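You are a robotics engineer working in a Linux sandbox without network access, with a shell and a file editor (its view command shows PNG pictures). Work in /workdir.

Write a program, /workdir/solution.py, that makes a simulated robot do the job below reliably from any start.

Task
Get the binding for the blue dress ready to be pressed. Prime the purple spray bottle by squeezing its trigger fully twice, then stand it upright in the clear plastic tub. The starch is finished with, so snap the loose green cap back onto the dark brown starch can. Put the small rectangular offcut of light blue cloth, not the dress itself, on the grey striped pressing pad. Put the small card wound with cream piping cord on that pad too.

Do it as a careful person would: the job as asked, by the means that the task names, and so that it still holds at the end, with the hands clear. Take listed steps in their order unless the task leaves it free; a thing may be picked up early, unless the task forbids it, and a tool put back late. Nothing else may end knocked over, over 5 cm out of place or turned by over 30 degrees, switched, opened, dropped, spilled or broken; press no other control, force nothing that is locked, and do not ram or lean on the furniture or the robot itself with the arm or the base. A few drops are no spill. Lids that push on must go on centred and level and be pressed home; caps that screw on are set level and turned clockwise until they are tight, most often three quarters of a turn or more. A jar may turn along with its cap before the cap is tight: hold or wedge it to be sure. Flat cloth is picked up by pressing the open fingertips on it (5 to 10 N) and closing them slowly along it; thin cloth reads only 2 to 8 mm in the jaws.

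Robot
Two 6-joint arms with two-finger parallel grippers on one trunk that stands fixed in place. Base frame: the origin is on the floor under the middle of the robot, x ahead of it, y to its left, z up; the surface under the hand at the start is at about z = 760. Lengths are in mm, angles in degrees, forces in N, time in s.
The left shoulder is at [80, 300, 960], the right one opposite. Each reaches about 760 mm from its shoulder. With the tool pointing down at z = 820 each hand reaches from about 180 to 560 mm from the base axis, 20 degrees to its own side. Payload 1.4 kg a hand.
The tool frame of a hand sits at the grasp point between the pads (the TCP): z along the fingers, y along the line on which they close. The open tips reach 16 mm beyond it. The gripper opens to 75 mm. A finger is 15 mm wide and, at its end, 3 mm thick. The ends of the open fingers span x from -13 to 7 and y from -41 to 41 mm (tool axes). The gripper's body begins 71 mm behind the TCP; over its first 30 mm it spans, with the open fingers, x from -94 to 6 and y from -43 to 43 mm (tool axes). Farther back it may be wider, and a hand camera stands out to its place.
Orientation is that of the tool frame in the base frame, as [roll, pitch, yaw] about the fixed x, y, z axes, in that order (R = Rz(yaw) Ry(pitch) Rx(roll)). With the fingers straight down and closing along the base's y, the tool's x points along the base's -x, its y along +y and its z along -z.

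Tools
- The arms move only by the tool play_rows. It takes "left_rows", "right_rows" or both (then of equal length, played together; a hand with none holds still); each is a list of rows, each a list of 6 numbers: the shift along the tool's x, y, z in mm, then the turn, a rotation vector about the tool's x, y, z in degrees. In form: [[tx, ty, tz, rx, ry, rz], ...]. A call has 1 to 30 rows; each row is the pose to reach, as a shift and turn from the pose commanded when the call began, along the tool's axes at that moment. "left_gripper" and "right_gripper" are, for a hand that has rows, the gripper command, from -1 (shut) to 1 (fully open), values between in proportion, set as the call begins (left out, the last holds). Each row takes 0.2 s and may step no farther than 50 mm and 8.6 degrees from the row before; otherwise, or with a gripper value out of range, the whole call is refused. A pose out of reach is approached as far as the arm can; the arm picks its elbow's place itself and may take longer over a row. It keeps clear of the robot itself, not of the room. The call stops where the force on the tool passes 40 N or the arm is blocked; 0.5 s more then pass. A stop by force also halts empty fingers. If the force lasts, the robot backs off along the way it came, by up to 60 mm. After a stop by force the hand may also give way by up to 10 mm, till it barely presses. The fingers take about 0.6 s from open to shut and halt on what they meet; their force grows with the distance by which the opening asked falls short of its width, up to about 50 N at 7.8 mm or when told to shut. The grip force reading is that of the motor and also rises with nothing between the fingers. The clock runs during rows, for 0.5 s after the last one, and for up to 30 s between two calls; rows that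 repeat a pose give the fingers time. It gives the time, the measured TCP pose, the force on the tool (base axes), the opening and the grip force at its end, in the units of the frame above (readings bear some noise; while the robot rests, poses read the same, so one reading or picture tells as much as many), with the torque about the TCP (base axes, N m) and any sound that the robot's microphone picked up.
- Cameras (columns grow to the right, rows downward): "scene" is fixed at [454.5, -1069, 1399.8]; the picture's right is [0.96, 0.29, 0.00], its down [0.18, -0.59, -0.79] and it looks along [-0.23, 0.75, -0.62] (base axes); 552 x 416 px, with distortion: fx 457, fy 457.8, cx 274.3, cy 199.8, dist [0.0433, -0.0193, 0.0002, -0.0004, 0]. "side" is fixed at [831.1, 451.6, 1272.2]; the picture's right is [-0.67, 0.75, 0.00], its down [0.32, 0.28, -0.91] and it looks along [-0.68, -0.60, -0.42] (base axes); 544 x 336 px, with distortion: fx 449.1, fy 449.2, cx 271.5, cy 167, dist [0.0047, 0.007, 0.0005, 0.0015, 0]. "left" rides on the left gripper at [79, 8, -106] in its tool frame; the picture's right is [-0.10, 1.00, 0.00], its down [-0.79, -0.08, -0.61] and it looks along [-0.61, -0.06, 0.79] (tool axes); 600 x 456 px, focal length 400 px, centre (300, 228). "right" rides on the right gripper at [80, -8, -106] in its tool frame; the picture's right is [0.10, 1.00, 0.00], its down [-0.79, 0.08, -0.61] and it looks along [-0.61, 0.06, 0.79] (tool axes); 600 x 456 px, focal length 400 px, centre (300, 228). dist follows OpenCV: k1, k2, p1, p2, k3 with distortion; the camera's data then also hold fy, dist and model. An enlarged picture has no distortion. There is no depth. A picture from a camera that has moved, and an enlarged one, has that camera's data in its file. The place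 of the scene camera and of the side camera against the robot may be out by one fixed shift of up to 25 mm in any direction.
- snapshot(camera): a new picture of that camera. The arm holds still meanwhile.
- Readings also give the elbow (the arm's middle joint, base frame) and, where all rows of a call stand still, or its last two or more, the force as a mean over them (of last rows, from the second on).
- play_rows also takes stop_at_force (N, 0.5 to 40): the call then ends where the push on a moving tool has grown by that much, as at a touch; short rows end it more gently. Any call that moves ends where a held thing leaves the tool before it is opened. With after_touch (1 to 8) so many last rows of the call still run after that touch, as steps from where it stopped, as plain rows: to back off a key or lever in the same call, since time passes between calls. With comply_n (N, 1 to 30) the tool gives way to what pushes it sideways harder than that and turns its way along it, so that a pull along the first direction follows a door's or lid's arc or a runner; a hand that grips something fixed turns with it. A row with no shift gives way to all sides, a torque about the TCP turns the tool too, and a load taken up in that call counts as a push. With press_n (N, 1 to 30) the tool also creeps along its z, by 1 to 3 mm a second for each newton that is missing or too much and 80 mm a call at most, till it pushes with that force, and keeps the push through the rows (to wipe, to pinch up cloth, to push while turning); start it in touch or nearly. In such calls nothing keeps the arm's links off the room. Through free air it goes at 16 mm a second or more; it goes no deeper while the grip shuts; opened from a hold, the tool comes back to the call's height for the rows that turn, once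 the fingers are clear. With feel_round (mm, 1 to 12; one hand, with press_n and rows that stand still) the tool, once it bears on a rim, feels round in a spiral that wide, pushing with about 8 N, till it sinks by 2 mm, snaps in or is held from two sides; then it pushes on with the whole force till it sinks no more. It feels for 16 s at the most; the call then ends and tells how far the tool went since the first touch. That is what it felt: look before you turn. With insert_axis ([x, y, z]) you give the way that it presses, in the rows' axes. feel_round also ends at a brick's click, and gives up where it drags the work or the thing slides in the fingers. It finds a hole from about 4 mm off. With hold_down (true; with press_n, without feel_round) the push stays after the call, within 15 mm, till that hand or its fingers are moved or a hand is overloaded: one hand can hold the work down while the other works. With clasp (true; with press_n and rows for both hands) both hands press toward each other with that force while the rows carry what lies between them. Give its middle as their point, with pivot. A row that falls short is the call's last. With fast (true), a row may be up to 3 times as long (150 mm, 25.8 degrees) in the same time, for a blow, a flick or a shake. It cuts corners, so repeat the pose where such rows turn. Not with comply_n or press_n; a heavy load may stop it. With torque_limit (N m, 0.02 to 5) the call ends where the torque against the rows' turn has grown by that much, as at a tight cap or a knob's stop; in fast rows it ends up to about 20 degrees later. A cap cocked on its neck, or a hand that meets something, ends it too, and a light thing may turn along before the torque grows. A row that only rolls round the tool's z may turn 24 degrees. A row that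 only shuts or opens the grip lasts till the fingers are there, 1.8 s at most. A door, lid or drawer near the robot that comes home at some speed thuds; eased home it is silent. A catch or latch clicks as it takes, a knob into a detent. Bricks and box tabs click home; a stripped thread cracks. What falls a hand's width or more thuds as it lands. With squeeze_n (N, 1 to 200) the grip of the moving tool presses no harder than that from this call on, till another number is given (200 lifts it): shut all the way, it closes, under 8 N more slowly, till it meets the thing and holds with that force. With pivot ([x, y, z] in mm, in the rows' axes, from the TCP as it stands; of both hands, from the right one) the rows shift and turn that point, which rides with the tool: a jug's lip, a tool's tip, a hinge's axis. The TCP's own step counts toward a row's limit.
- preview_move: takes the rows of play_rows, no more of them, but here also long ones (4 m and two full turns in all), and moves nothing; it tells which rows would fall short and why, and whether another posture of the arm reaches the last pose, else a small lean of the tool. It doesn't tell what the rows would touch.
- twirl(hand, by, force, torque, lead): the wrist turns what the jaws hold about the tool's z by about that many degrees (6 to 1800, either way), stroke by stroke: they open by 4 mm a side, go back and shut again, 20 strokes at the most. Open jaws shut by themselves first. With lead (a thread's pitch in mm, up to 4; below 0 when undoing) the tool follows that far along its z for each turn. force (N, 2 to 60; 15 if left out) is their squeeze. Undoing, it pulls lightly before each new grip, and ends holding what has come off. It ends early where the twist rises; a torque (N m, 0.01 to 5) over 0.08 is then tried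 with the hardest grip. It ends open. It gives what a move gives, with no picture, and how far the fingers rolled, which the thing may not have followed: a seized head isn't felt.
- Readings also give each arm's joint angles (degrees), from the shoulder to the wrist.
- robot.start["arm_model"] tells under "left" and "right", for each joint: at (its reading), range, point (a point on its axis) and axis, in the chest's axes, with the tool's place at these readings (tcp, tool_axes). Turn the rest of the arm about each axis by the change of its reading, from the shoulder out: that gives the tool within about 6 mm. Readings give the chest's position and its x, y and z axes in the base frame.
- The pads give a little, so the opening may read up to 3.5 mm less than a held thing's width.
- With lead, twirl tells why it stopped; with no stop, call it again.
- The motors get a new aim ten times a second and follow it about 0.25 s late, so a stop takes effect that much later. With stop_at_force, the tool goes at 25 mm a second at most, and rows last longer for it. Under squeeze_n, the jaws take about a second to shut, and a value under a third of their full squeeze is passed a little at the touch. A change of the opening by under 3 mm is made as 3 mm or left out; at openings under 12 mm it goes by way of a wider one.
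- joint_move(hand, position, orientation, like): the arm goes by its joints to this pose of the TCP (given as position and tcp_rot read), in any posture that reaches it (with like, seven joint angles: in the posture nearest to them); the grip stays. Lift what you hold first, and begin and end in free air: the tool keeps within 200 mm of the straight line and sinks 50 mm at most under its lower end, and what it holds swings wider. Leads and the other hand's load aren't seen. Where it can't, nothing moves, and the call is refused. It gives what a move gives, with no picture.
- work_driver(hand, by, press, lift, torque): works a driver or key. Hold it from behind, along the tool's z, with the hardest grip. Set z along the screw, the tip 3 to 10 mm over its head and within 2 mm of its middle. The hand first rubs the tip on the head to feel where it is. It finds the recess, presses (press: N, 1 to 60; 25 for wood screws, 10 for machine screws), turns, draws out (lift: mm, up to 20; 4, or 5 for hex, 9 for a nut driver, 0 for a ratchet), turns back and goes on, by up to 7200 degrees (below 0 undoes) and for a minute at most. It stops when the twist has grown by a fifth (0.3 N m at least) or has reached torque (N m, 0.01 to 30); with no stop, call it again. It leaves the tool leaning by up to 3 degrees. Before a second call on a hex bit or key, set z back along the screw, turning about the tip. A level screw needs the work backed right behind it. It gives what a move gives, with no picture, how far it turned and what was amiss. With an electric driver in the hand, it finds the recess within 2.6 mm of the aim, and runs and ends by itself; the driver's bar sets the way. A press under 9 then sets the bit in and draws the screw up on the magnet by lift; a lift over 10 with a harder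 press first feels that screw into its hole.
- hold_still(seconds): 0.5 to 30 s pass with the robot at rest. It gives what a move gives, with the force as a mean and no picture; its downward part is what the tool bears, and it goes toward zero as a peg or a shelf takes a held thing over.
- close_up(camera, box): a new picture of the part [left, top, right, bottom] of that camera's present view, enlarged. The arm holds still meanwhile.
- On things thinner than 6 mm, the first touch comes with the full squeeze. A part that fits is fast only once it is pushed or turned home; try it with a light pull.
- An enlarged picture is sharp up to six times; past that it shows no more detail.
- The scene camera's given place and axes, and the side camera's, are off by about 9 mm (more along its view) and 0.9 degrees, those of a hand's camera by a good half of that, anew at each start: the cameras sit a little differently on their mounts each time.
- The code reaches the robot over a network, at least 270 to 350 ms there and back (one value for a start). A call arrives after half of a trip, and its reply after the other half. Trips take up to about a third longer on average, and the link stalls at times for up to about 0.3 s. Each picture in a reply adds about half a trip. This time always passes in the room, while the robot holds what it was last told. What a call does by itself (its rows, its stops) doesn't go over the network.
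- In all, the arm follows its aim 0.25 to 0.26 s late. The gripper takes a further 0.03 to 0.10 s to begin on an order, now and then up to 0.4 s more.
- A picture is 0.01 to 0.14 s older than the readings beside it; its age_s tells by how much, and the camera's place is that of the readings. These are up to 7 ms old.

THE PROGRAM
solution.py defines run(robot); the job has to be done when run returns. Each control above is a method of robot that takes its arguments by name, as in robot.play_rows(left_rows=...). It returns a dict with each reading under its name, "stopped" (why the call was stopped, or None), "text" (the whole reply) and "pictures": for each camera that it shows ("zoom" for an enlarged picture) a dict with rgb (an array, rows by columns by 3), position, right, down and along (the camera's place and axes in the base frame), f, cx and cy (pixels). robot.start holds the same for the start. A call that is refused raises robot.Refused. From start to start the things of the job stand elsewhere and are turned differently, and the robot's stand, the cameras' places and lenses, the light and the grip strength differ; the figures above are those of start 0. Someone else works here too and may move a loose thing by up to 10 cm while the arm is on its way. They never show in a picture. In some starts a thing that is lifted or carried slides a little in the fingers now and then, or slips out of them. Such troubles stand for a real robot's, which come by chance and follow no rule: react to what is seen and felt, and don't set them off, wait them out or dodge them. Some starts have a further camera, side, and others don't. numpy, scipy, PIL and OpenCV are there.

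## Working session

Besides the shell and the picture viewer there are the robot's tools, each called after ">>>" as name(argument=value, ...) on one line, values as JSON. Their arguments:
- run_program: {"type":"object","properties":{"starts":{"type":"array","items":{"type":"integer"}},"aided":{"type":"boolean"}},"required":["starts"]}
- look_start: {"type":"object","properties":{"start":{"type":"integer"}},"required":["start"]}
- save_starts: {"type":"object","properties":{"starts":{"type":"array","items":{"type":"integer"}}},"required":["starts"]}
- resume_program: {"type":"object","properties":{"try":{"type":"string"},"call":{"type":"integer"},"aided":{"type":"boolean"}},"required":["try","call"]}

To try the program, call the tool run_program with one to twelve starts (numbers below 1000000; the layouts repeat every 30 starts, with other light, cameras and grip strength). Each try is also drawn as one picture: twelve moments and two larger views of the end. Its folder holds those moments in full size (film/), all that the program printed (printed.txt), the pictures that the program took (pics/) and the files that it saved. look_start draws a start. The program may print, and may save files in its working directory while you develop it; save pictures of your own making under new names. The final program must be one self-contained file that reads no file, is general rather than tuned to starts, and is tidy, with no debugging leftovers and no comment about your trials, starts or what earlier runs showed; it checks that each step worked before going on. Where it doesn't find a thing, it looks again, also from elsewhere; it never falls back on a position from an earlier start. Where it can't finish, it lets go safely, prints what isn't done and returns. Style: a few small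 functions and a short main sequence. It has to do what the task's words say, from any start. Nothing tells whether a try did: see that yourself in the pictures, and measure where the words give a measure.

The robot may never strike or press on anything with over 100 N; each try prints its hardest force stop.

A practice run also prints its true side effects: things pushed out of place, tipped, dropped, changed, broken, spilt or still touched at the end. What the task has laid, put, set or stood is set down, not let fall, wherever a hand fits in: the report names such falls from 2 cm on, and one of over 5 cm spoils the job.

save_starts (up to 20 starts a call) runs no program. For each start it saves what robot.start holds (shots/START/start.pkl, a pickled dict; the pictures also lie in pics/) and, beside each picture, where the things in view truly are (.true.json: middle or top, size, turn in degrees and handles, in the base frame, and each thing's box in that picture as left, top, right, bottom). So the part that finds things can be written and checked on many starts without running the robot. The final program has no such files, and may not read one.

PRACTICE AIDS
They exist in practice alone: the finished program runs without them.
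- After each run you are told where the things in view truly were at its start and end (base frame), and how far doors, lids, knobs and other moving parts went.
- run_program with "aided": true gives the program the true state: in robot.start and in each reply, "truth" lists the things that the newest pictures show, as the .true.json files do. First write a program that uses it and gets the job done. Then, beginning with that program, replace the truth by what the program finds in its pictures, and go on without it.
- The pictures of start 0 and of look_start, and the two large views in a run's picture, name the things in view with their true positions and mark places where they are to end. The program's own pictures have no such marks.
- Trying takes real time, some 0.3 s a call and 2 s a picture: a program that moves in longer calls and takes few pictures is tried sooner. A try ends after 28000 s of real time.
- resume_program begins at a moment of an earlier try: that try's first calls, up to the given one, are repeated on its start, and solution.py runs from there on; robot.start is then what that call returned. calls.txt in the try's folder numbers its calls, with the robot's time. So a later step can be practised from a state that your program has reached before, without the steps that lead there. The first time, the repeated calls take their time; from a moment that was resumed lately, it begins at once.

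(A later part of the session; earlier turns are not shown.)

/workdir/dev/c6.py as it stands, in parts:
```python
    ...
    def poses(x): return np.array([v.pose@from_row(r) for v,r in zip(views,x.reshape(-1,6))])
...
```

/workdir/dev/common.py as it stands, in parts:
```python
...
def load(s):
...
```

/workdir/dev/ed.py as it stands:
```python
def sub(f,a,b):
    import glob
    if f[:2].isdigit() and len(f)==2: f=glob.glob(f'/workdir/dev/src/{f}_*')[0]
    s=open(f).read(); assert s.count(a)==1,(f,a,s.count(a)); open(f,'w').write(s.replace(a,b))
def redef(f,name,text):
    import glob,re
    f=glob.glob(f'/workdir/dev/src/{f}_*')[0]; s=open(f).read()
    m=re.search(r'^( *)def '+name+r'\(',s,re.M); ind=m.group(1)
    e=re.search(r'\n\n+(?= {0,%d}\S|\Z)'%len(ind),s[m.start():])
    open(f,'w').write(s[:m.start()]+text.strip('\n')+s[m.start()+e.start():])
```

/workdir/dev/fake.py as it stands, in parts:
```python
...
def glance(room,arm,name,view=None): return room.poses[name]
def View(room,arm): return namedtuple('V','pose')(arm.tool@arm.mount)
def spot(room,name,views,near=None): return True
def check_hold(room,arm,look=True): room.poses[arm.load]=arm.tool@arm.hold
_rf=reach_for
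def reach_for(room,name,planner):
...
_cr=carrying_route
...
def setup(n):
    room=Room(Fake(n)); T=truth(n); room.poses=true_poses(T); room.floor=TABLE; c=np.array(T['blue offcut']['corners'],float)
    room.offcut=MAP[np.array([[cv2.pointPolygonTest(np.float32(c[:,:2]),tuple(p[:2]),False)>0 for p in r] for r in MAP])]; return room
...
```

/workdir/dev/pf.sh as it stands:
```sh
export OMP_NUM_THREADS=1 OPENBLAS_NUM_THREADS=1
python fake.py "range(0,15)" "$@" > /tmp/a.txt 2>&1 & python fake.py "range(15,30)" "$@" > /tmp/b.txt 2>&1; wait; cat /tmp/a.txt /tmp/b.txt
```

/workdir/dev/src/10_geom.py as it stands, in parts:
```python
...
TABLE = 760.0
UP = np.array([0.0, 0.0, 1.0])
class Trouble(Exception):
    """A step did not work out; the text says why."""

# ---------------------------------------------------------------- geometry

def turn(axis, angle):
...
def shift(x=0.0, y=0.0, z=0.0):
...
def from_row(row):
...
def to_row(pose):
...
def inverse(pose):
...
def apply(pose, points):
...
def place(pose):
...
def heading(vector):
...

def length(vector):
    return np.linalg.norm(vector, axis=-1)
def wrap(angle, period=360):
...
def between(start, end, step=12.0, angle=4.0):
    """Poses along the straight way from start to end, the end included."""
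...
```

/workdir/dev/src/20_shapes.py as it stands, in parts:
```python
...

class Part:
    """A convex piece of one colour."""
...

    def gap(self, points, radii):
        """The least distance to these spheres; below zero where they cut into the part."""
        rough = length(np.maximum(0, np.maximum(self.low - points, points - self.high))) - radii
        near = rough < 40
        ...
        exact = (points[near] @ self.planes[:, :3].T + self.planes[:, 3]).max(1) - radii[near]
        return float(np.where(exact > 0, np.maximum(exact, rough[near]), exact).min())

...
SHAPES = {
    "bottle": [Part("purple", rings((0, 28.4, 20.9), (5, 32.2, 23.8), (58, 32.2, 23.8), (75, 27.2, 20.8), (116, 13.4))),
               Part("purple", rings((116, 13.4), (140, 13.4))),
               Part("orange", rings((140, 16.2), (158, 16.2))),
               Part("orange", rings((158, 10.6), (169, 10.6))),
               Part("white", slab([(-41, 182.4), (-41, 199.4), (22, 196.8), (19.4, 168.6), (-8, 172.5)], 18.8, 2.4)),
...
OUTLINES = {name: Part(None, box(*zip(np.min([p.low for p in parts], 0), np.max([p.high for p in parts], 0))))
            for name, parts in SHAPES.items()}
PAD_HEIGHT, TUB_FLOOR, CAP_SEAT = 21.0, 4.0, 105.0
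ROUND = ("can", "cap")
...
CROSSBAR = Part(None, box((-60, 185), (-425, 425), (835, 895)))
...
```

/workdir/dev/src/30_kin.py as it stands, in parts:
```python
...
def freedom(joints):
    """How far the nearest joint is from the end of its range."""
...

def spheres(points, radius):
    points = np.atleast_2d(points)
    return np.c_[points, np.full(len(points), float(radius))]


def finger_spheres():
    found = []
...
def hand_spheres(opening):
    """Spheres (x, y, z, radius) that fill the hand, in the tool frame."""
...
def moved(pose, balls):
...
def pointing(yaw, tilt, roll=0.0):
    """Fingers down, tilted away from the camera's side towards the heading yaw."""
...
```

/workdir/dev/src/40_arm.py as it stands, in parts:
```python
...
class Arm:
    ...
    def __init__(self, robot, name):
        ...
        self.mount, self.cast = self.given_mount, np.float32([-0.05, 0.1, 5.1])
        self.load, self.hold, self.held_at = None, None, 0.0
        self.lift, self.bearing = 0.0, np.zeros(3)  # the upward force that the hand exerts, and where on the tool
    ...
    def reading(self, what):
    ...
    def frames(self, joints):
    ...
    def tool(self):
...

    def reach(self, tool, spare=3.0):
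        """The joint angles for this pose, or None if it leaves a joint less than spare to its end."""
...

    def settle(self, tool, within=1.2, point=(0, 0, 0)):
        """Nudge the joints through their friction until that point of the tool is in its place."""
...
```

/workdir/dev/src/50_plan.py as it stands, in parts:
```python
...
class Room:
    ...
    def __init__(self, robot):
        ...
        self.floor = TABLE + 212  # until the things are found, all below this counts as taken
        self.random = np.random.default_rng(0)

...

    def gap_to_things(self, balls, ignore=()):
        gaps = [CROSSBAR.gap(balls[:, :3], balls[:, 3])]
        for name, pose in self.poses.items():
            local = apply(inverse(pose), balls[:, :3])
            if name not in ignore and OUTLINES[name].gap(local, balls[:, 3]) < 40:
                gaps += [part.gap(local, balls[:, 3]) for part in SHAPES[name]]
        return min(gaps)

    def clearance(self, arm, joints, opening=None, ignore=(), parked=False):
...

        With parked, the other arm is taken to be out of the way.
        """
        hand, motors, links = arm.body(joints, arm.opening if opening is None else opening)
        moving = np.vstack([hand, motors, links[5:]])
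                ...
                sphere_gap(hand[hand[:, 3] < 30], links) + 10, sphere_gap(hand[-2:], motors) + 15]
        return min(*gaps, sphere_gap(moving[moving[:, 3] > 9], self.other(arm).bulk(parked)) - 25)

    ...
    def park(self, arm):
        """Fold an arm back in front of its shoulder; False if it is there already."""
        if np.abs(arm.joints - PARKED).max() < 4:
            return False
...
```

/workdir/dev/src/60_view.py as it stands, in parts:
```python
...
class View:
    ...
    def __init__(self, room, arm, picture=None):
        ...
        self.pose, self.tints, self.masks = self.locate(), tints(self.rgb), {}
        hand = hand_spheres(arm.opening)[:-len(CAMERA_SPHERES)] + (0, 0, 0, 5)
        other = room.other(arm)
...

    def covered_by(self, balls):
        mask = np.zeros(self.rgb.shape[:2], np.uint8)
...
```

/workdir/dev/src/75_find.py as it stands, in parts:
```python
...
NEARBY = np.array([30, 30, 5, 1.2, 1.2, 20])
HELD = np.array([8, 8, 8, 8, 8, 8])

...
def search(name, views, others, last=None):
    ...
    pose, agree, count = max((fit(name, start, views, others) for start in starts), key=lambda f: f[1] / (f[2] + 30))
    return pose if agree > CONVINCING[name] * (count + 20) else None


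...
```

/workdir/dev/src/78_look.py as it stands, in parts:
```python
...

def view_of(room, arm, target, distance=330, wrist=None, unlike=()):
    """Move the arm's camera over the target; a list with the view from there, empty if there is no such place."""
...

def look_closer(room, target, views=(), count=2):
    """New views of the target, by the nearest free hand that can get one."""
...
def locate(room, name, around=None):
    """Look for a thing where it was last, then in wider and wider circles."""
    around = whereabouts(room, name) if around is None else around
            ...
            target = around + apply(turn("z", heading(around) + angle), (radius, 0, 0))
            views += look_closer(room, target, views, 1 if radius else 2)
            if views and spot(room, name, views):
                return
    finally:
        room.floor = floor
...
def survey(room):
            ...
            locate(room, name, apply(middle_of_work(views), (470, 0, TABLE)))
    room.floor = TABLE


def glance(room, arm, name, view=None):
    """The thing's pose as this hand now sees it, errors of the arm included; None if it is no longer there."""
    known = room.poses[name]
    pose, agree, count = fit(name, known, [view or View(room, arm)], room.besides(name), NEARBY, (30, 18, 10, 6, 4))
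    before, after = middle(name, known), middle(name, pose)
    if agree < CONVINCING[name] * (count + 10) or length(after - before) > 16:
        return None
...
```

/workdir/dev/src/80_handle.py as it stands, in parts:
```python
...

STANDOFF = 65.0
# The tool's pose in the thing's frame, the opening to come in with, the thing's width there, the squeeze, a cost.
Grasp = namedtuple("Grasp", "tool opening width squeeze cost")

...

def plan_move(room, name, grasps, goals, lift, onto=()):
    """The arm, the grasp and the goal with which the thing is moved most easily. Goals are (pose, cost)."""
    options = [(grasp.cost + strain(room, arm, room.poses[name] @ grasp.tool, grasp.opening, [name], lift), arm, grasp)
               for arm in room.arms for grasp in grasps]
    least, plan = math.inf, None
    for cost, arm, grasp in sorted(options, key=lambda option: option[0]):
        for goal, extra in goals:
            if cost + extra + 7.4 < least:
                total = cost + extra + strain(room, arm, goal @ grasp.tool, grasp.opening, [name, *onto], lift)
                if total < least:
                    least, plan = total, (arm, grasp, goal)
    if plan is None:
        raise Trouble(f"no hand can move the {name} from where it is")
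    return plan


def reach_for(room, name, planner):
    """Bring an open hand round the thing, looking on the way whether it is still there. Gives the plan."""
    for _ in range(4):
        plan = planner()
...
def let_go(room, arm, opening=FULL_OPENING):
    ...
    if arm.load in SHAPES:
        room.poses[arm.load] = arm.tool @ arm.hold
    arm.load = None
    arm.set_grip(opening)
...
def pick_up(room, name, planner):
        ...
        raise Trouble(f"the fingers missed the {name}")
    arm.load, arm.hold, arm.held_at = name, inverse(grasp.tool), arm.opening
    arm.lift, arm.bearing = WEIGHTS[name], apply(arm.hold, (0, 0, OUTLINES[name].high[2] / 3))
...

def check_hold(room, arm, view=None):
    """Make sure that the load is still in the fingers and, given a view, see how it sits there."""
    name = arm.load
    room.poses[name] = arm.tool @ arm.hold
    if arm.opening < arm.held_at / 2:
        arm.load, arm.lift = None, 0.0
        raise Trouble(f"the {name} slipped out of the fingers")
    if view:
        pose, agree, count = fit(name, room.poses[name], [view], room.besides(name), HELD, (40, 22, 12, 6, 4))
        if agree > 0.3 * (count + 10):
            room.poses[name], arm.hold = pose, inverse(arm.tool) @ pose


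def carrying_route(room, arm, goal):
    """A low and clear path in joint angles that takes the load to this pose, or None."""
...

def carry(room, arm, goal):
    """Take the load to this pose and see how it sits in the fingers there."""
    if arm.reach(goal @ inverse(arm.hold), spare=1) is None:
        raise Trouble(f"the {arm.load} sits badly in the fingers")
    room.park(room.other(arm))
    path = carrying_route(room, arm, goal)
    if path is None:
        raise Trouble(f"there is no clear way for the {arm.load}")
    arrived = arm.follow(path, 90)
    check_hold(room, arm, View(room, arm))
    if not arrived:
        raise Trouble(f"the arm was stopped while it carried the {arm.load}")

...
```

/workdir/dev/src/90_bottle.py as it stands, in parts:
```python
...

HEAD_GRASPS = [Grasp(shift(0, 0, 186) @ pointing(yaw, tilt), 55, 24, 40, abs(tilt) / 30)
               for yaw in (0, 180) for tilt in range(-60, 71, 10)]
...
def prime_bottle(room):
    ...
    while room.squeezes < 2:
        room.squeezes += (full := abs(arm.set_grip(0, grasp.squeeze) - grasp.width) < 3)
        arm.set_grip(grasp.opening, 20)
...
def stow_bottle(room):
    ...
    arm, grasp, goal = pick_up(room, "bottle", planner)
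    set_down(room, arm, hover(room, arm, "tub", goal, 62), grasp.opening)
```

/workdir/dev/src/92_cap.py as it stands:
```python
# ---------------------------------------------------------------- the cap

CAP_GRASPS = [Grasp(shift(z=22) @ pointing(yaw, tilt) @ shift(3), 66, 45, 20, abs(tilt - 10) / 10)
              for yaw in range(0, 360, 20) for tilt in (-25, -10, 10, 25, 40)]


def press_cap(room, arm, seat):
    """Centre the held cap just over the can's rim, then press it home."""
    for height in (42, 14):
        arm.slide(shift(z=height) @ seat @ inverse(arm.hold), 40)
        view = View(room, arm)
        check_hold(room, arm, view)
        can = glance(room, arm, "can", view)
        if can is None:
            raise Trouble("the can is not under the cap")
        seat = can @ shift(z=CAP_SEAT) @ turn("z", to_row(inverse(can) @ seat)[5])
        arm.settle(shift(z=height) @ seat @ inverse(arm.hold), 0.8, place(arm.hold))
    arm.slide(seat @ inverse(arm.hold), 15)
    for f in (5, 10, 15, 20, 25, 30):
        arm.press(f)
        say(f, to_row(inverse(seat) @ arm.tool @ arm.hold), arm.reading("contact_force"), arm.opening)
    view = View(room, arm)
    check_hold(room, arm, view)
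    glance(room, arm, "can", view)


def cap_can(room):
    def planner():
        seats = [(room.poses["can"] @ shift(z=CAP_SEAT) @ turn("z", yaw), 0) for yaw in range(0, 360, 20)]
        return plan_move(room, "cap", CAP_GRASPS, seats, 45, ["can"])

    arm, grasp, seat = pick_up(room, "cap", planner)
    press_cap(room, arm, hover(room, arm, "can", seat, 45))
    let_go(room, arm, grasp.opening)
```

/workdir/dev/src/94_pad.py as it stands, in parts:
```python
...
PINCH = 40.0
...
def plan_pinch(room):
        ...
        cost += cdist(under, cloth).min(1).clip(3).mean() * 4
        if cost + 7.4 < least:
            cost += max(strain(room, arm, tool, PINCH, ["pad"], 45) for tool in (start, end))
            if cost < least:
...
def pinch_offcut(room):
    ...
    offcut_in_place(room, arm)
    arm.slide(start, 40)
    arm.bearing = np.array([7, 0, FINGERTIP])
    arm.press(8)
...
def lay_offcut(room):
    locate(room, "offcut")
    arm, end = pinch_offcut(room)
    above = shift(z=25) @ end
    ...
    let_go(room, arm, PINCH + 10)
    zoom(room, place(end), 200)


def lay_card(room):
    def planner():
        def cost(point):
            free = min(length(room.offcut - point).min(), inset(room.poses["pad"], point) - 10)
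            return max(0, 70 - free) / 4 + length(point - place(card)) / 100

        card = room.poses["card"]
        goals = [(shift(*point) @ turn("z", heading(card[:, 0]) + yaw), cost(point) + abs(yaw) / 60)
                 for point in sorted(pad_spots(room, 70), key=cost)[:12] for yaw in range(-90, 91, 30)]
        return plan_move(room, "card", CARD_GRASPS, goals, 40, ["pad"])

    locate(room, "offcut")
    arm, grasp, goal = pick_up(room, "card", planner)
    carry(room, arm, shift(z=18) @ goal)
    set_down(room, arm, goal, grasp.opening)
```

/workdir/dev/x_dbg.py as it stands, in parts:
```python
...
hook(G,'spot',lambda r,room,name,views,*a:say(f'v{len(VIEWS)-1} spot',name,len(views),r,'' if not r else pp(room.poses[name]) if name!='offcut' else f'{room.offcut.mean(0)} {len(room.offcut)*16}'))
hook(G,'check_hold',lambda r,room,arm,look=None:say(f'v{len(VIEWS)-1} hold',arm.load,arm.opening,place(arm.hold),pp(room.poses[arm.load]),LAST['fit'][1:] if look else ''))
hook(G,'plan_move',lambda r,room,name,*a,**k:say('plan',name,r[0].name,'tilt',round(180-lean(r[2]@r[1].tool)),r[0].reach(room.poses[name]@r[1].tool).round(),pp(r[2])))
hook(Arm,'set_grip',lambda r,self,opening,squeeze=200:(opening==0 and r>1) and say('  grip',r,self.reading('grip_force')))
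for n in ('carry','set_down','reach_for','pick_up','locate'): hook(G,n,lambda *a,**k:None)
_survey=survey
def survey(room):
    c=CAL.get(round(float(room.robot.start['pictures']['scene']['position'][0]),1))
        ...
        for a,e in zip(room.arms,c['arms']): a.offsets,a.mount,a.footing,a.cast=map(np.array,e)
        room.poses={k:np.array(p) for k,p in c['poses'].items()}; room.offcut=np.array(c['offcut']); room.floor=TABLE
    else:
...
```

View /workdir/view/s.png

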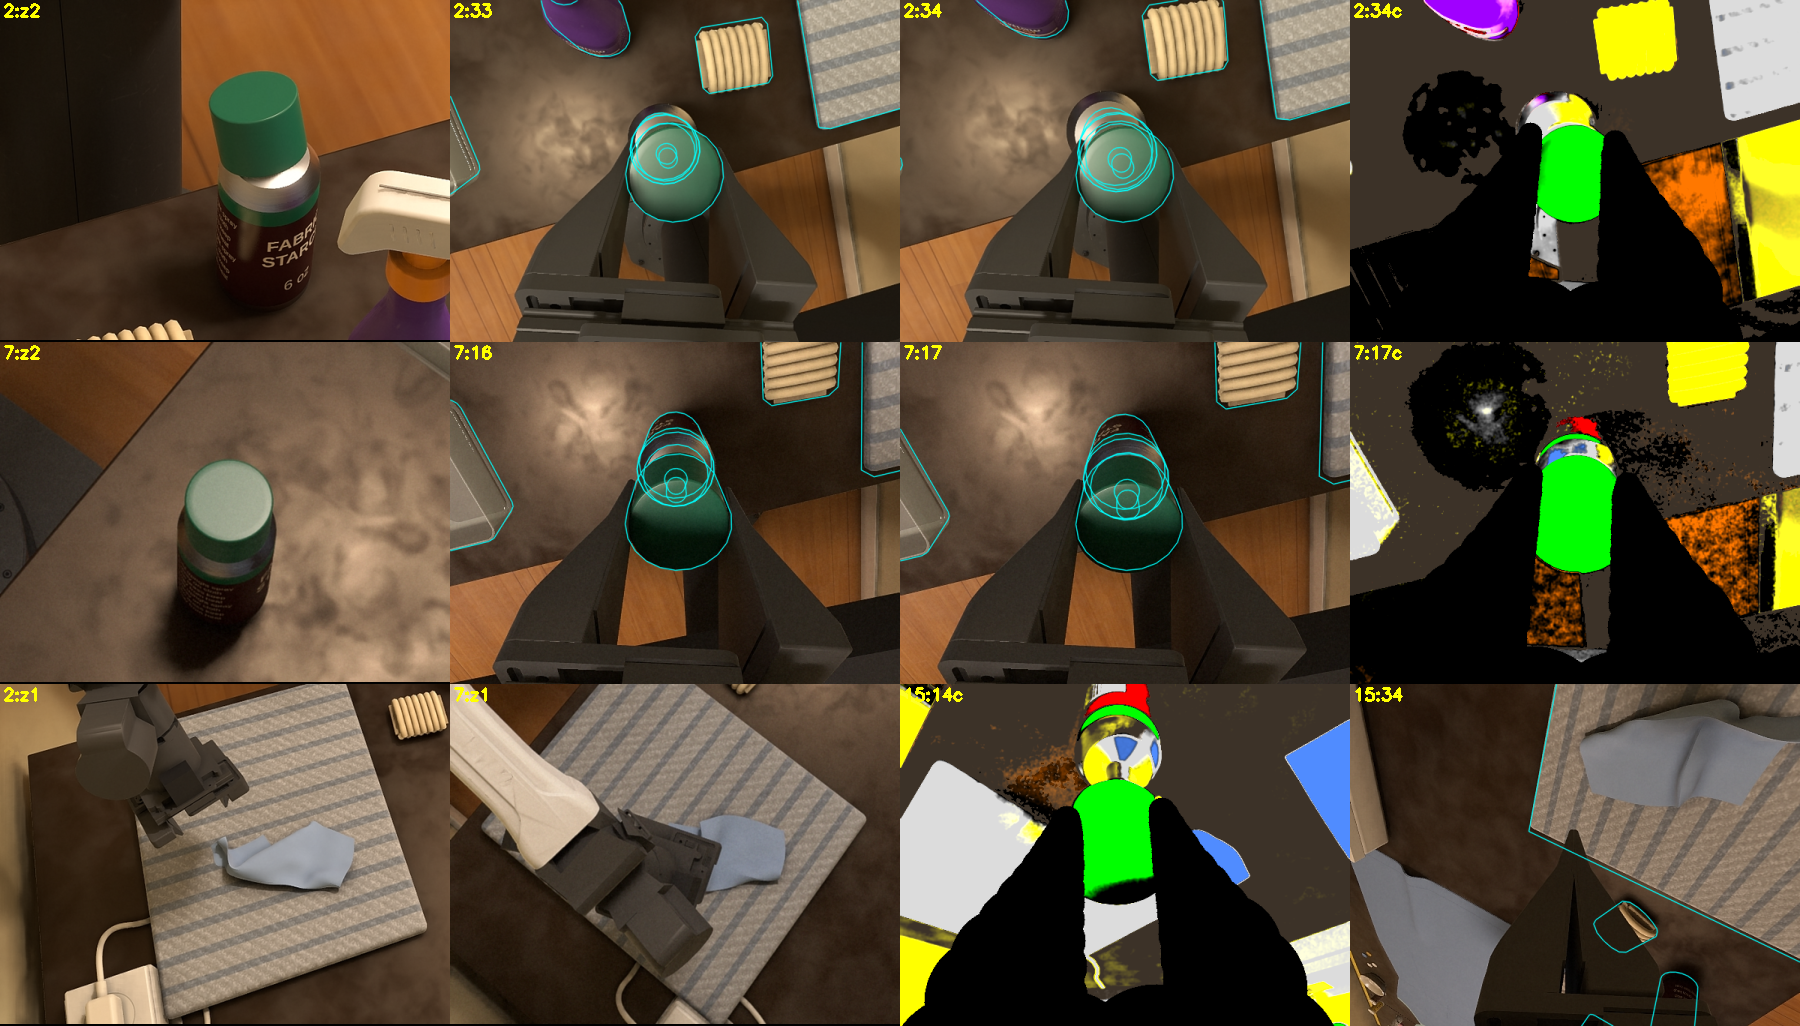

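```bash
cd /workdir/dev; python - <<'E'
import pickle
for l in pickle.load(open('/workdir/runs/013_start7/log.pkl','rb')):
    if 'heard' in l['r']['text']: print({k:v for k,v in l['r'].items() if not k.startswith(('left_','right_','chest','text'))})
E
python - <<'E'
from ed import *
redef('40','press','''
    def press(self, force, joints=None):
        """Come to press down with this force, staying at these joint angles or else at the present ones."""
        commands = []
        for self.lift in np.linspace(self.lift, -force, 4)[1:]:
            commands.append(self.aim(self.joints if joints is None else joints))
        return self.play(commands)
''')
sub('40','''    def reach(self''','''    def heard(self, sound):
        return sound in str(self.reply.get("heard"))

    def reach(self''')
sub('40','within=1.2','within=1.5')
sub('50','''        With parked, the other arm is taken to be out of the way.
        """
''','''        With parked, the other arm is taken to be out of the way, unless it holds something.
        """
        other = self.other(arm)
''')
sub('50','self.other(arm).bulk(parked))','other.bulk(parked and not other.load))')
sub('50','''        """Fold an arm back in front of its shoulder; False if it is there already."""
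        if np.abs''','''        """Fold an empty arm back in front of its shoulder; False if it stays where it is."""
        if arm.load or np.abs''')
sub('75','HELD = np.array([8, 8, 8, 8, 8, 8])','HELD = np.array([1, 1, 4, 1, 1, 4])')
sub('60','''    def covered_by(''','''    def hide(self, name, pose):
        self.free &= ~grow(self.silhouette(name, pose), 3)

    def covered_by(''')
sub('60','+ (0, 0, 0, 5)','+ (0, 0, 0, 3.5)')
sub('78','def view_of(room, arm, target, distance=330,','def view_of(room, arm, target, distance,')
redef('78','look_closer','''
def look_closer(room, target, distance, views, count):
    """Views of the target unlike those that there are, by the nearest free hand that can get one."""
    new = []
    for arm in sorted((arm for arm in room.arms if not arm.load), key=lambda arm: length(target - arm.base)):
        while len(new) < count and (view := view_of(room, arm, target, distance, unlike=[*views, *new])):
            new += view
    return new
''')
sub('78','look_closer(room, target, views, 1 if radius else 2)','look_closer(room, target, 330 if name in ROUND else 420, views, 1 if radius else 2)')
sub('78','''            if views and spot(room, name, views):
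                return
''','''            if views and spot(room, name, views):
                return views
''')
sub('78','then in wider and wider circles.','then in wider and wider circles. Gives the views.')
sub('78','def glance(room, arm, name, view=None):','def glance(room, arm, name, views=None):')
sub('78','[view or View(room, arm)]','views or [View(room, arm)]')
sub('78','agree < CONVINCING[name] * (count + 10)','agree < max(0.25, 0.7 * CONVINCING[name]) * (count + 10)')
sub('40','self.load, self.hold, self.held_at = None, None, 0.0','self.load, self.grasp, self.hold, self.held_at = None, None, None, 0.0')
sub('80','arm.load, arm.hold, arm.held_at = name, inverse(grasp.tool), arm.opening','arm.load, arm.grasp, arm.hold, arm.held_at = name, grasp, inverse(grasp.tool), arm.opening')
redef('80','check_hold','''
def check_hold(room, arm, view=None):
    """Make sure that the load is still in the fingers and, given a view, see how far it has slid in them."""
    name = arm.load
    if arm.opening < arm.held_at / 2:
        arm.load, arm.lift = None, 0.0
        raise Trouble(f"the {name} slipped out of the fingers")
    if view:
        pose, agree, count = fit(name, arm.tool @ inverse(arm.grasp.tool), [view], room.besides(name), HELD)
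        if agree > 0.3 * (count + 10):
            arm.hold = inverse(arm.tool) @ pose
    if name in SHAPES:
        room.poses[name] = arm.tool @ arm.hold
''')
redef('80','hover','''
def hover(room, arm, target, goal, offset):
    """Carry the load to that offset from its goal on the target, following the target if it was moved. Gives the goal."""
    for _ in range(3):
        on_target = inverse(room.poses[target]) @ goal
        carry(room, arm, shift(*offset) @ goal)
        if glance(room, arm, target) is None:
            locate(room, target)
            room.park(room.other(arm))
        before, goal = goal, room.poses[target] @ on_target
        if length(place(goal) - place(before)) < 20:
            return goal
    raise Trouble(f"the {target} does not stay in its place")
''')
sub('90','goal, 62)','goal, 62 * UP)')
sub('90','(full := abs(arm.set_grip(0, grasp.squeeze) - grasp.width) < 3)','(full := abs(arm.set_grip(0, grasp.squeeze) - grasp.width) < 1.5 or arm.heard("click"))')
sub('90','abs(tilt) / 30','(tilt / 35) ** 2')
sub('75','''    return pose if agree > CONVINCING[name] * (count + 20) else None
''','''    if last is not None and name != "bottle":
        twist = to_row(inverse(pose) @ last)[5]
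        pose = pose @ turn("z", twist if name in ROUND else twist - wrap(twist, 180))
    return pose if agree > CONVINCING[name] * (count + 20) else None
''')
open('src/92_cap.py','w').write('''# ---------------------------------------------------------------- the cap

CAP_GRASPS = [Grasp(shift(z=22) @ pointing(yaw, tilt) @ shift(3), 66, 42, 25, abs(tilt - 15) / 10)
              for yaw in range(0, 360, 20) for tilt in (-25, -10, 5, 15, 25, 40)]


def centre_cap(room, arm, seat, aside):
    """Bring the held cap from beside the can to just over its rim, by what the hand sees. Gives its seat."""
    views = []
    for offset in (aside, aside * (0.5, 0.5, 1), 42 * UP, 14 * UP):
        arm.slide(shift(*offset) @ seat @ inverse(arm.hold), 40)
        views.append(View(room, arm))
        check_hold(room, arm, views[-1])
        views[-1].hide("cap", room.poses["cap"])
        can = glance(room, arm, "can", views)
        if can is not None:
            seat = shift(*apply(can, CAP_SEAT * UP)) @ turn("z", heading(seat[:, 0]))
    arm.settle(shift(z=12) @ seat @ inverse(arm.hold), 0.8, place(arm.hold))
    return seat


def press_cap(arm, seat):
    """Set the cap on the rim and press harder and harder; True once it snaps on."""
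    arm.slide(seat @ inverse(arm.hold), 15)
    joints = arm.reach(seat @ inverse(arm.hold), spare=-1)
    for force in (8, 13, 18, 23, 28):
        arm.press(force, joints)
        if arm.heard("snap"):
            return True
        if length(place(arm.tool @ arm.hold) - place(seat)) > 9:
            break
    return False


def cap_can(room):
    def planner():
        seats = [(room.poses["can"] @ shift(z=CAP_SEAT) @ turn("z", yaw), 0) for yaw in range(0, 360, 20)]
        return plan_move(room, "cap", CAP_GRASPS, seats, 45, ["can"])

    arm, grasp, seat = pick_up(room, "cap", planner)
    away = turn("z", heading((seat @ grasp.tool)[:, 0]) + 180)
    asides = [apply(away, (by, 0, 45)) for by in (50, 35, 20, 0)]
    aside = min(asides, key=lambda offset: math.isinf(strain(room, arm, shift(*offset) @ seat @ grasp.tool, 45, [])))
    seat = hover(room, arm, "can", seat, aside)
    for _ in range(3):
        seat = centre_cap(room, arm, seat, aside)
        if press_cap(arm, seat):
            return let_go(room, arm, grasp.opening)
        arm.press(0)
        arm.slide(shift(z=45) @ seat @ inverse(arm.hold), 40)
    raise Trouble("the cap did not snap on")


''')
sub('20','21.0, 4.0, 105.0','21.0, 4.0, 106.0')
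sub('94','''max(strain(room, arm, tool, PINCH, ["pad"], 45) for tool in (start, end))''','''max(strain(room, arm, start, PINCH, [], 45), strain(room, arm, end, PINCH, ["pad"], 45))''')
sub('94','''    arm.slide(start, 40)
''','''    arm.slide(shift(z=-7) @ start, 40)
''')
sub('x_dbg.py',"for n in ('carry'","hook(Arm,'press',lambda r,self,f,j=None:f and say('  press',f,'' if j is None else place(self.tool)-place(self.frames(j)[-1]),self.reading('contact_force'),self.opening))\nfor n in ('carry'")
sub('fake.py',"def check_hold(room,arm,look=True)","Arm.heard=lambda s,x:True\ndef check_hold(room,arm,look=True)")
sub('fake.py',"namedtuple('V','pose')(arm.tool@arm.mount)","namedtuple('V','pose hide')(arm.tool@arm.mount,lambda *a:0)")
E
cat > g3.py <<'E'
exec(open('/workdir/dev/fake.py').read().split("if __name__")[0])
_c=carrying_route
def carrying_route(room,arm,goal):
    p=_c(room,arm,goal)
    if p is None:
        start=arm.tool@arm.hold; print(arm.load,arm.name,place(start),place(goal),to_row(inverse(start)@goal)[3:],arm.joints,arm.reach(goal@inverse(arm.hold)))
        skin = spheres(np.vstack([(p.points + np.roll(p.points, k, 0)) / 2 for p in SHAPES[arm.load] for k in (0, 20)]), 0)
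        for z in (0,9,18,30,45,80,120):
            P=shift(z=z)@start; q=arm.reach(P@inverse(arm.hold),-99); print(z,round(room.gap_to_things(moved(P,skin),[arm.load])),q is not None and (round(room.clearance(arm,q,ignore=['table'])),round(freedom(q))),end=' | ')
        print()
    return p
for n in eval(sys.argv[1]):
    room=setup(n)
    for step in sys.argv[2:]:
        try: globals()[step](room)
        except Trouble as e:
            print(n,e)
            for a in room.arms: a.load=None
E
python g3.py 11,13,14,21,22,26 stow_bottle cap_can lay_offcut lay_card
```

```text
{'stopped': None, 'clock': 22.3, "left joints allow a turn about the tool's z of": [230.0, -10.0], 'heard': 'click', 'pictures': {}}
{'stopped': None, 'clock': 28.8, "left joints allow a turn about the tool's z of": [230.0, -10.0], 'heard': 'click', 'pictures': {}}
{'stopped': None, 'clock': 117.2, "left joints allow a turn about the tool's z of": [50.0, -70.0], 'heard': 'thud, thud, thud', 'pictures': {}}
{'stopped': None, 'clock': 166.2, "right joints allow a turn about the tool's z of": [230.0, -10.0], 'heard': 'snap', 'pictures': {}}
bottle left [530.  63. 759.] [460. 280. 826.] [  0.  -0. 154.] [ -8.  52. -27. -34.  60. -99.] [-27.  20.  11. -36. -60.  95.]
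0 40 (40, 19) | 9 40 (40, 19) | 18 40 (40, 19) | 30 40 (40, 19) | 45 40 (40, 19) | 80 40 (40, 15) | 120 40 (40, 3) | 
11 there is no clear way for the bottle
cap right [391.  42. 767.] [410. -87. 911.] [ -1.   0. 142.] [ 59.  54. -14. -42.  25. -91.] [ 16.  32.  -9. -21. -25.  84.]
0 35 (30, 27) | 9 35 (30, 27) | 18 35 (28, 27) | 30 35 (26, 27) | 45 29 (24, 27) | 80 29 (28, 27) | 120 37 (39, 19) | 
13 there is no clear way for the cap
cap left [393. 139. 766.] [395. 100. 911.] [-0.  0. 41.] [-18.  43.   1. -39.   7. -47.] [-21.  25.  -3. -22.  10. -92.]
0 39 (22, 37) | 9 39 (29, 35) | 18 39 (-1, 34) | 30 39 (-1, 32) | 45 31 (30, 29) | 80 31 (31, 22) | 120 38 (40, 14) | 
14 there is no clear way for the cap
14 no hand can move the card from where it is
card right [343. -79. 766.] [ 410. -322.  799.] [  1.   0. -30.] [ 44.  32.  19. -52.   0. -81.] [  3.  25.  21. -47.   0. -92.]
0 40 (32, 37) | 9 40 (-3, 37) | 18 40 (-1, 37) | 30 40 (36, 37) | 45 40 (39, 37) | 80 40 (40, 34) | 120 40 (40, 26) | 
21 there is no clear way for the card
card right [463. -28. 768.] [ 446. -222.  799.] [ 0.  0. -0.] [ 25.  49. -10. -44. -10. 107.] [ -1.  36.   6. -41. -10.  82.]
0 25 (30, 11) | 9 25 (-3, 11) | 18 25 (-1, 11) | 30 25 (31, 11) | 45 25 (31, 11) | 80 25 (34, 11) | 120 28 (40, 11) | 
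22 there is no clear way for the card
card right [ 413. -179.  766.] [ 410. -322.  799.] [-1. -0.  0.] [ 25.  36.  12. -49.   0. -65.] [  3.  26.  20. -46.   0. -87.]
0 1 (26, 47) | 9 7 (-4, 45) | 18 8 (27, 44) | 30 16 (33, 42) | 45 31 (37, 39) | 80 40 (40, 32) | 120 40 (40, 23) | 
26 there is no clear way for the card
```

```bash
cd /workdir/dev; python - <<'E'
from ed import *
sub('20','np.where(exact > 0, np.maximum','np.where(rough[near] > -radii[near], np.maximum')
redef('80','plan_move','''
def plan_move(room, name, grasps, goals, lift, onto=()):
    """The arm, the grasp and the goal with which the thing is moved most easily. Goals are (pose, cost)."""
    start = room.poses[name]
    options = [(grasp.cost + strain(room, arm, start @ grasp.tool, grasp.opening, [name], lift), arm, grasp)
               for arm in room.arms for grasp in grasps]
    least, plan = math.inf, None
    for cost, arm, grasp in sorted(options, key=lambda option: option[0]):
        for goal, extra in goals:
            if cost + extra + LEAST_STRAIN < least and (joints := arm.reach(goal @ grasp.tool)) is not None:
                total = (cost + extra + (np.abs(joints - arm.reach(start @ grasp.tool)).max() / 80) ** 2
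                         + strain(room, arm, goal @ grasp.tool, grasp.opening, [name, *onto], lift))
                if total < least and (not lift or carrying_route(
                        room, arm, name, inverse(grasp.tool), start, shift(z=lift) @ goal, 60)):
                    least, plan = total, (arm, grasp, goal)
    if plan is None:
        raise Blocked(f"no hand can move the {name} from where it is")
    return plan
''')
sub('80','STANDOFF = 65.0\n','STANDOFF = 65.0\nLEAST_STRAIN = 7.4\n')
sub('94','cost + 7.4','cost + LEAST_STRAIN')
sub('10','''# ---------------------------------------------------------------- geometry''','''class Blocked(Trouble):
    """There is no room for a hand round a thing."""


# ---------------------------------------------------------------- geometry''')
redef('80','carrying_route','''
def carrying_route(room, arm, name, hold, start, goal, tries):
    """A low and clear path in joint angles that takes a held thing from start to goal, or None."""
    twist = to_row(inverse(start) @ goal)[3:]

    def stop(share, twist, offset):
        pose = start @ from_row(np.r_[0, 0, 0, share * twist])
        pose[:3, 3] += share * (place(goal) - place(start)) + offset
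        return pose

    def gap(pose, joints):
        return min(room.gap_to_things(moved(pose, SKINS[name]), [name]),
                   room.clearance(arm, joints, OUTLINES[name].high[1] * 2, [name, "table"], parked=True))

    def way(daring):
        far_round = length(twist) > 110 and room.random.uniform() < 0.5
        around = twist * (1 - 360 / length(twist)) if far_round else twist
        aside = room.random.normal(0, 150 * daring, (3, 3)).clip(-120, 120) * (1, 1, 0) * (room.random.uniform() < 0.6)
        tops = [stop(share, around, offset) for share, offset in zip((0, 0.5, 1), aside * [[0.3], [1], [0.3]])]
        for top, share in zip(tops, (room.random.uniform(), 1, room.random.uniform())):
            top[2, 3] = max(top[2, 3], start[2, 3] + 18 + share * 200 * daring)
        stops = [start, shift(z=18) @ start, *tops, goal]
        return [pose for a, b in zip(stops, stops[1:]) for pose in between(a, b)]

    ends = [(pose, arm.reach(pose @ inverse(hold), spare=0)) for pose in (start, goal)]
    if any(joints is None for _, joints in ends):
        return None
    ends = [(place(pose), gap(pose, joints) - 2) for pose, joints in ends]
    for daring in np.linspace(0, 1, tries):
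        poses = way(daring)
        path = arm.reach_all([pose @ inverse(hold) for pose in poses], spare=1)
        needs = [min(16 - 11 * daring, *(least + 0.1 * length(place(pose) - end) for end, least in ends)) for pose in poses]
        if path and all(gap(poses[k], path[k]) >= needs[k] for k in room.random.permutation(len(path))):
            return path
    return None
''')
sub('20','PAD_HEIGHT, TUB','''SKINS = {name: spheres(np.vstack([(p.points + np.roll(p.points, k, 0)) / 2 for p in parts for k in (0, 20)]), 0)
         for name, parts in SHAPES.items()}
PAD_HEIGHT, TUB''')
sp='''def spheres(points, radius):
    points = np.atleast_2d(points)
    return np.c_[points, np.full(len(points), float(radius))]


'''
sub('30',sp,''); sub('20','class Part:',sp+'class Part:')
redef('80','carry','''
def carry(room, arm, goal):
    """Take the load to this pose and see how it sits in the fingers there."""
    room.park(room.other(arm))
    path = carrying_route(room, arm, arm.load, arm.hold, arm.tool @ arm.hold, goal, 600)
    if path is None:
        raise Trouble(f"there is no clear way for the {arm.load}")
    arrived = arm.follow(path, 90)
    check_hold(room, arm, View(room, arm))
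    if not arrived:
        raise Trouble(f"the arm was stopped while it carried the {arm.load}")
''')
sub('80','''        room.poses[arm.load] = arm.tool @ arm.hold
    arm.load = None''','''        room.poses[arm.load] = upright(arm.tool @ arm.hold)
    arm.load = None''')
sub('10','def length(','''def upright(pose):
    return shift(*place(pose)) @ turn("z", heading(pose[:, 0]))


def length(''')
s=open('src/80_handle.py').read()+'''def free_places(room, name, around, distances):
    """Upright poses for the thing on bare table at these distances from a place, none of them nearer the table's edge."""
    for distance, angle in itertools.product(distances, range(0, 360, 30)):
        x, y, _ = around + apply(turn("z", angle), (distance, 0, 0))
        pose = shift(x, y, TABLE) @ turn("z", heading(room.poses[name][:, 0]))
        if apply(inverse(room.desk), place(pose))[0] > 0 and room.gap_to_things(moved(pose, SKINS[name]), [name]) > 12:
            yield pose


def plan_nudge(room, name, grasps):
    """The arm, the shut fingers' pose and the goal for a push that makes room for a grasp."""
    start = room.poses[name]

    def cost(goal):
        if min(room.gap_to_things(moved(pose, SKINS[name]), [name]) for pose in between(start, goal)) < 4:
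            return math.inf
        strains = [grasp.cost + strain(room, arm, goal @ grasp.tool, grasp.opening, [name], 40)
                   for arm in room.arms for grasp in grasps[::5]]
        return -sum(strain ** -2.0 for strain in strains)

    for goal in sorted(free_places(room, name, place(start), (50, 80)), key=cost)[:8]:
        behind = shift(*place(start)) @ turn("z", heading(place(goal) - place(start)))
        back = apply(inverse(behind) @ start, SKINS[name][:, :3])[:, 0].min()
        pushes = [Grasp(inverse(start) @ behind @ shift(back - 13, 0, 21) @ pointing(yaw, tilt, roll), 0, 0, 0, 0)
                  for yaw in range(0, 360, 30) for tilt in (-20, 0, 20, 40) for roll in (-20, 0, 20)]
        pushes = [push for push in pushes if OUTLINES[name].gap(*np.hsplit(moved(push.tool, hand_spheres(0)), [3])) > 3]
        try:
            arm, push, _ = plan_move(room, name, pushes, [(goal, 0)], 0)
            return arm, push, shift(*12 * behind[:3, 0]) @ goal
        except Blocked:
            continue
    raise Blocked(f"no hand can move the {name} from where it is")


def fetch(room, name, grasps, goals, lift, onto):
    """Pick up a low thing, first pushing it into the open if no hand fits round it. goals gives them when called."""
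    def planner():
        return plan_move(room, name, grasps, goals(), lift, [onto])

    try:
        return pick_up(room, name, planner)
    except Blocked:
        arm, push, goal = reach_for(room, name, lambda: plan_nudge(room, name, grasps))
        arm.slide(goal @ push.tool, 40)
        arm.slide(between(goal, room.poses[name], 10)[0] @ push.tool, 40)
        let_go(room, arm, 0)
        room.poses[name] = goal
        locate(room, name)
        return pick_up(room, name, planner)


'''
s=s.replace("OUTLINES[name].gap(*np.hsplit(moved(push.tool, hand_spheres(0)), [3])) > 3","SHAPES[name][0].gap(moved(push.tool, hand_spheres(0))) > 3")
open('src/80_handle.py','w').write(s)
sub('20','''    def gap(self, points, radii):
        """The least distance to these spheres; below zero where they cut into the part."""
''','''    def gap(self, balls):
        """The least distance to these spheres; below zero where they cut into the part."""
        points, radii = balls[:, :3], balls[:, 3]
''')
redef('50','gap_to_things','''
    def gap_to_things(self, balls, ignore=()):
        gaps = [CROSSBAR.gap(balls)]
        for name, pose in self.poses.items():
            if name not in ignore and OUTLINES[name].gap(local := moved(inverse(pose), balls)) < 40:
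                gaps += [part.gap(local) for part in SHAPES[name]]
        return min(gaps)
''')
sub('50','''        self.random =''','''        self.desk = None  # a frame on the near edge of the work, its x pointing away from the robot
        self.random =''')
sub('78','''    room.floor = TABLE

''','''    room.floor, room.desk = TABLE, desk_frame(room.poses["pad"])

''')
sub('78','def survey(room):','''def desk_frame(pad):
    """A frame at the pad's near edge, which lies along that of the table."""
    ends = [pad @ turn("z", yaw) @ shift(30 - OUTLINES["pad"].high[0]) for yaw in (0, 180)]
    return min(ends, key=lambda end: length(place(end)[:2]))


def survey(room):''')
sub('x_dbg.py',"room.floor=TABLE","room.floor=TABLE; room.desk=desk_frame(room.poses['pad'])")
sub('fake.py',"room.floor=TABLE;","room.floor=TABLE; room.desk=desk_frame(room.poses['pad']);")
sub('fake.py','''def carrying_route(room,arm,goal):
    p=_cr(room,arm,goal)
    if p:''','''def carrying_route(room,arm,*a):
    p=_cr(room,arm,*a)
    if p and a[-1]>100:''')
sub('92','''    def planner():
        seats = [(room.poses["can"] @ shift(z=CAP_SEAT) @ turn("z", yaw), 0) for yaw in range(0, 360, 20)]
        return plan_move(room, "cap", CAP_GRASPS, seats, 45, ["can"])

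    arm, grasp, seat = pick_up(room, "cap", planner)
''','''    def seats():
        return [(room.poses["can"] @ shift(z=CAP_SEAT) @ turn("z", yaw), 0) for yaw in range(0, 360, 20)]

    arm, grasp, seat = fetch(room, "cap", CAP_GRASPS, seats, 45, "can")
''')
redef('94','lay_card','''
def lay_card(room):
    def cost(point):
        free = min(length(room.offcut - point).min(), inset(room.poses["pad"], point) - 10)
        return max(0, 70 - free) / 4 + length(point - place(room.poses["card"])) / 100

    def goals():
        return [(shift(*point) @ turn("z", heading(room.poses["card"][:, 0]) + yaw), cost(point) + abs(yaw) / 60)
                for point in sorted(pad_spots(room, 70), key=cost)[:12] for yaw in range(-90, 91, 30)]

    arm, grasp, goal = fetch(room, "card", CARD_GRASPS, goals, 30, "pad")
    carry(room, arm, shift(z=16) @ goal)
    set_down(room, arm, goal, grasp.opening)
''')
sub('94','''    locate(room, "offcut")
    arm, end = pinch''','''    arm, end = pinch''')
sub('94','''    zoom(room, place(end), 200)
''','''    locate(room, "offcut", place(end))
''')
sub('fake.py','def spot(room,name,views,near=None): return True','''def spot(room,name,views,near=None):
    if name=='offcut': c=room.offcut.mean(0); room.offcut=room.offcut-c+min(pad_spots(room,135),key=lambda p:length(p-c))
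    return True''')
E
bash pf.sh prime_bottle stow_bottle cap_can lay_offcut lay_card
```

```text
0 botR57/g35/f26 botR31/g40/f52 h66 capR9/g19/f50 h151 cloR5/f49 carR19/g16/f39 h80 6s
1 botL57/g40/f32 botL31/g40/f50 h66 capL15/g27/f38 h151 cloR25/f24 carR20/g13/f31 h73 7s
2 botR50/g40/f56 h20 botL65/g40/f18 botL31/g40/f41 h66 capL40/g33/f46 h151 cloR25/f19 carR30/g28/f58 h37 6s
3 botL31/g40/f37 h25 botL65/g35/f18 botL31/g40/f48 h66 capR15/g30/f52 h151 cloR4/f18 carR1/g40/f37 h37 6s
4 botL31/g40/f47 h25 botL65/g40/f23 botL31/g40/f47 h66 capL15/g40/f47 h151 cloR5/f18 carR1/g40/f38 h39 6s
5 botR40/g40/f37 h21 botR65/g40/f13 botL41/g40/f43 h66 capL40/g25/f40 h151 cloR15/f25 carR10/g14/f48 h39 7s
6 botR40/g40/f48 h21 botR65/g37/f15 botR60/g40/f60 h66 capL40/g17/f52 h151 cloR25/f28 carR1/g40/f26 h38 7s
7 botL57/g40/f10 botL31/g40/f43 h66 capL40/g33/f35 h151 cloR15/f23 carR20/g11/f65 h37 7s
8 botL31/g40/f42 h24 botL65/g39/f21 botL31/g40/f48 h66 capR25/g38/f63 h151 cloR4/f18 carR11/g21/f59 h37 6s
9 botL30/g40/f41 h21 botL65/g40/f20 botL31/g40/f43 h66 capL40/g21/f43 h151 cloR35/f29 carR10/g20/f43 h37 8s
10 botL31/g40/f50 h25 botL65/g40/f21 botL31/g40/f46 h66 capL25/g33/f45 h151 cloR15/f23 carR10/g30/f15 h37 7s
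11 botR60/g40/f31 h21 botL65/g40/f19 botL40/g40/f56 h66 capL15/g31/f62 h151 cloR35/f28 carR30/g37/f34 h38 6s
12 botL31/g40/f48 h25 botL65/g35/f22 botL31/g40/f46 h66 capR15/g39/f49 h151 cloR15/f14 carR10/g30/f35 h49 6s
13 botL50/g40/f39 h21 botL65/g40/f14 botL40/g40/f42 h66 capL40/g28/f52 h151 cloR25/f28 carR30/g30/f27 h38 7s
14 botL65/g40/f21 botL31/g40/f43 h66 capL15/g15/f42 h151 cloR35/f34 carR20/g26/f16 h37 6s
15 botL65/g36/f24 botL31/g40/f49 h66 capL25/g37/f42 h151 cloR25/f20 carR20/g30/f41 h38 7s
16 botL57/g40/f31 botL31/g40/f48 h66 capL15/g30/f38 h151 cloR25/f24 carR10/g38/f10 h37 5s
17 botL31/g40/f48 h25 botL57/g40/f31 botL31/g40/f47 h66 capL25/g29/f50 h151 cloR35/f27 carR20/g29/f26 h37 6s
18 botR61/g40/f49 h24 botL65/g40/f21 botL40/g40/f53 h66 capL40/g31/f46 h151 cloR25/f19 carR10/g17/f37 h37 5s
19 botL57/g40/f30 botL31/g40/f42 h66 capL40/g33/f40 h151 cloR15/f25 carR1/g24/f28 h37 6s
20 botL41/g40/f36 h26 botL65/g40/f19 botL31/g40/f42 h66 capL40/g29/f36 h151 cloR35/f29 carR30/g36/f58 h41 9s
21 botL41/g40/f40 h26 botL65/g40/f11 botL31/g40/f41 h66 capR15/g40/f57 h151 cloR15/f27 carR1/g28/f37 h37 6s
22 botL31/g40/f47 h25 botL65/g32/f23 botL31/g40/f49 h66 capR15/g38/f29 h151 cloR25/f24 carR10/g27/f11 h38 6s
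23 botR50/g40/f39 h21 botL65/g40/f19 botL31/g40/f45 h66 capR15/g22/f52 h151 cloR15/f37 carR1/g12/f31 h37 8s
24 botL31/g40/f44 h25 botL65/g40/f19 botL31/g40/f44 h66 capR25/g39/f51 h151 cloR25/f24 carR1/g37/f44 h37 7s
25 botR50/g40/f42 h21 botL65/g40/f11 botL31/g40/f42 h66 capL25/g30/f55 h151 cloR25/f34 carR20/g38/f46 h39 6s
26 botL40/g40/f47 h21 botL65/g40/f18 botL40/g40/f56 h66 capR15/g31/f47 h151 cloR15/f28 carR10/g26/f49 h37 6s
27 botL65/g40/f14 botL40/g40/f47 h66 capR15/g40/f36 h151 cloR25/f19 carL29/g23/f14 carR30/g37/f34 h91 8s
28 botL31/g40/f48 h25 botL65/g37/f23 botL31/g40/f45 h66 capL5/g25/f56 h151 cloR25/f24 carR10/g40/f39 h38 6s
29 botR50/g40/f73 h20 botL65/g40/f23 botL31/g40/f46 h66 capR15/g36/f55 h151 cloR4/f18 carR10/g26/f47 h52 6s
```

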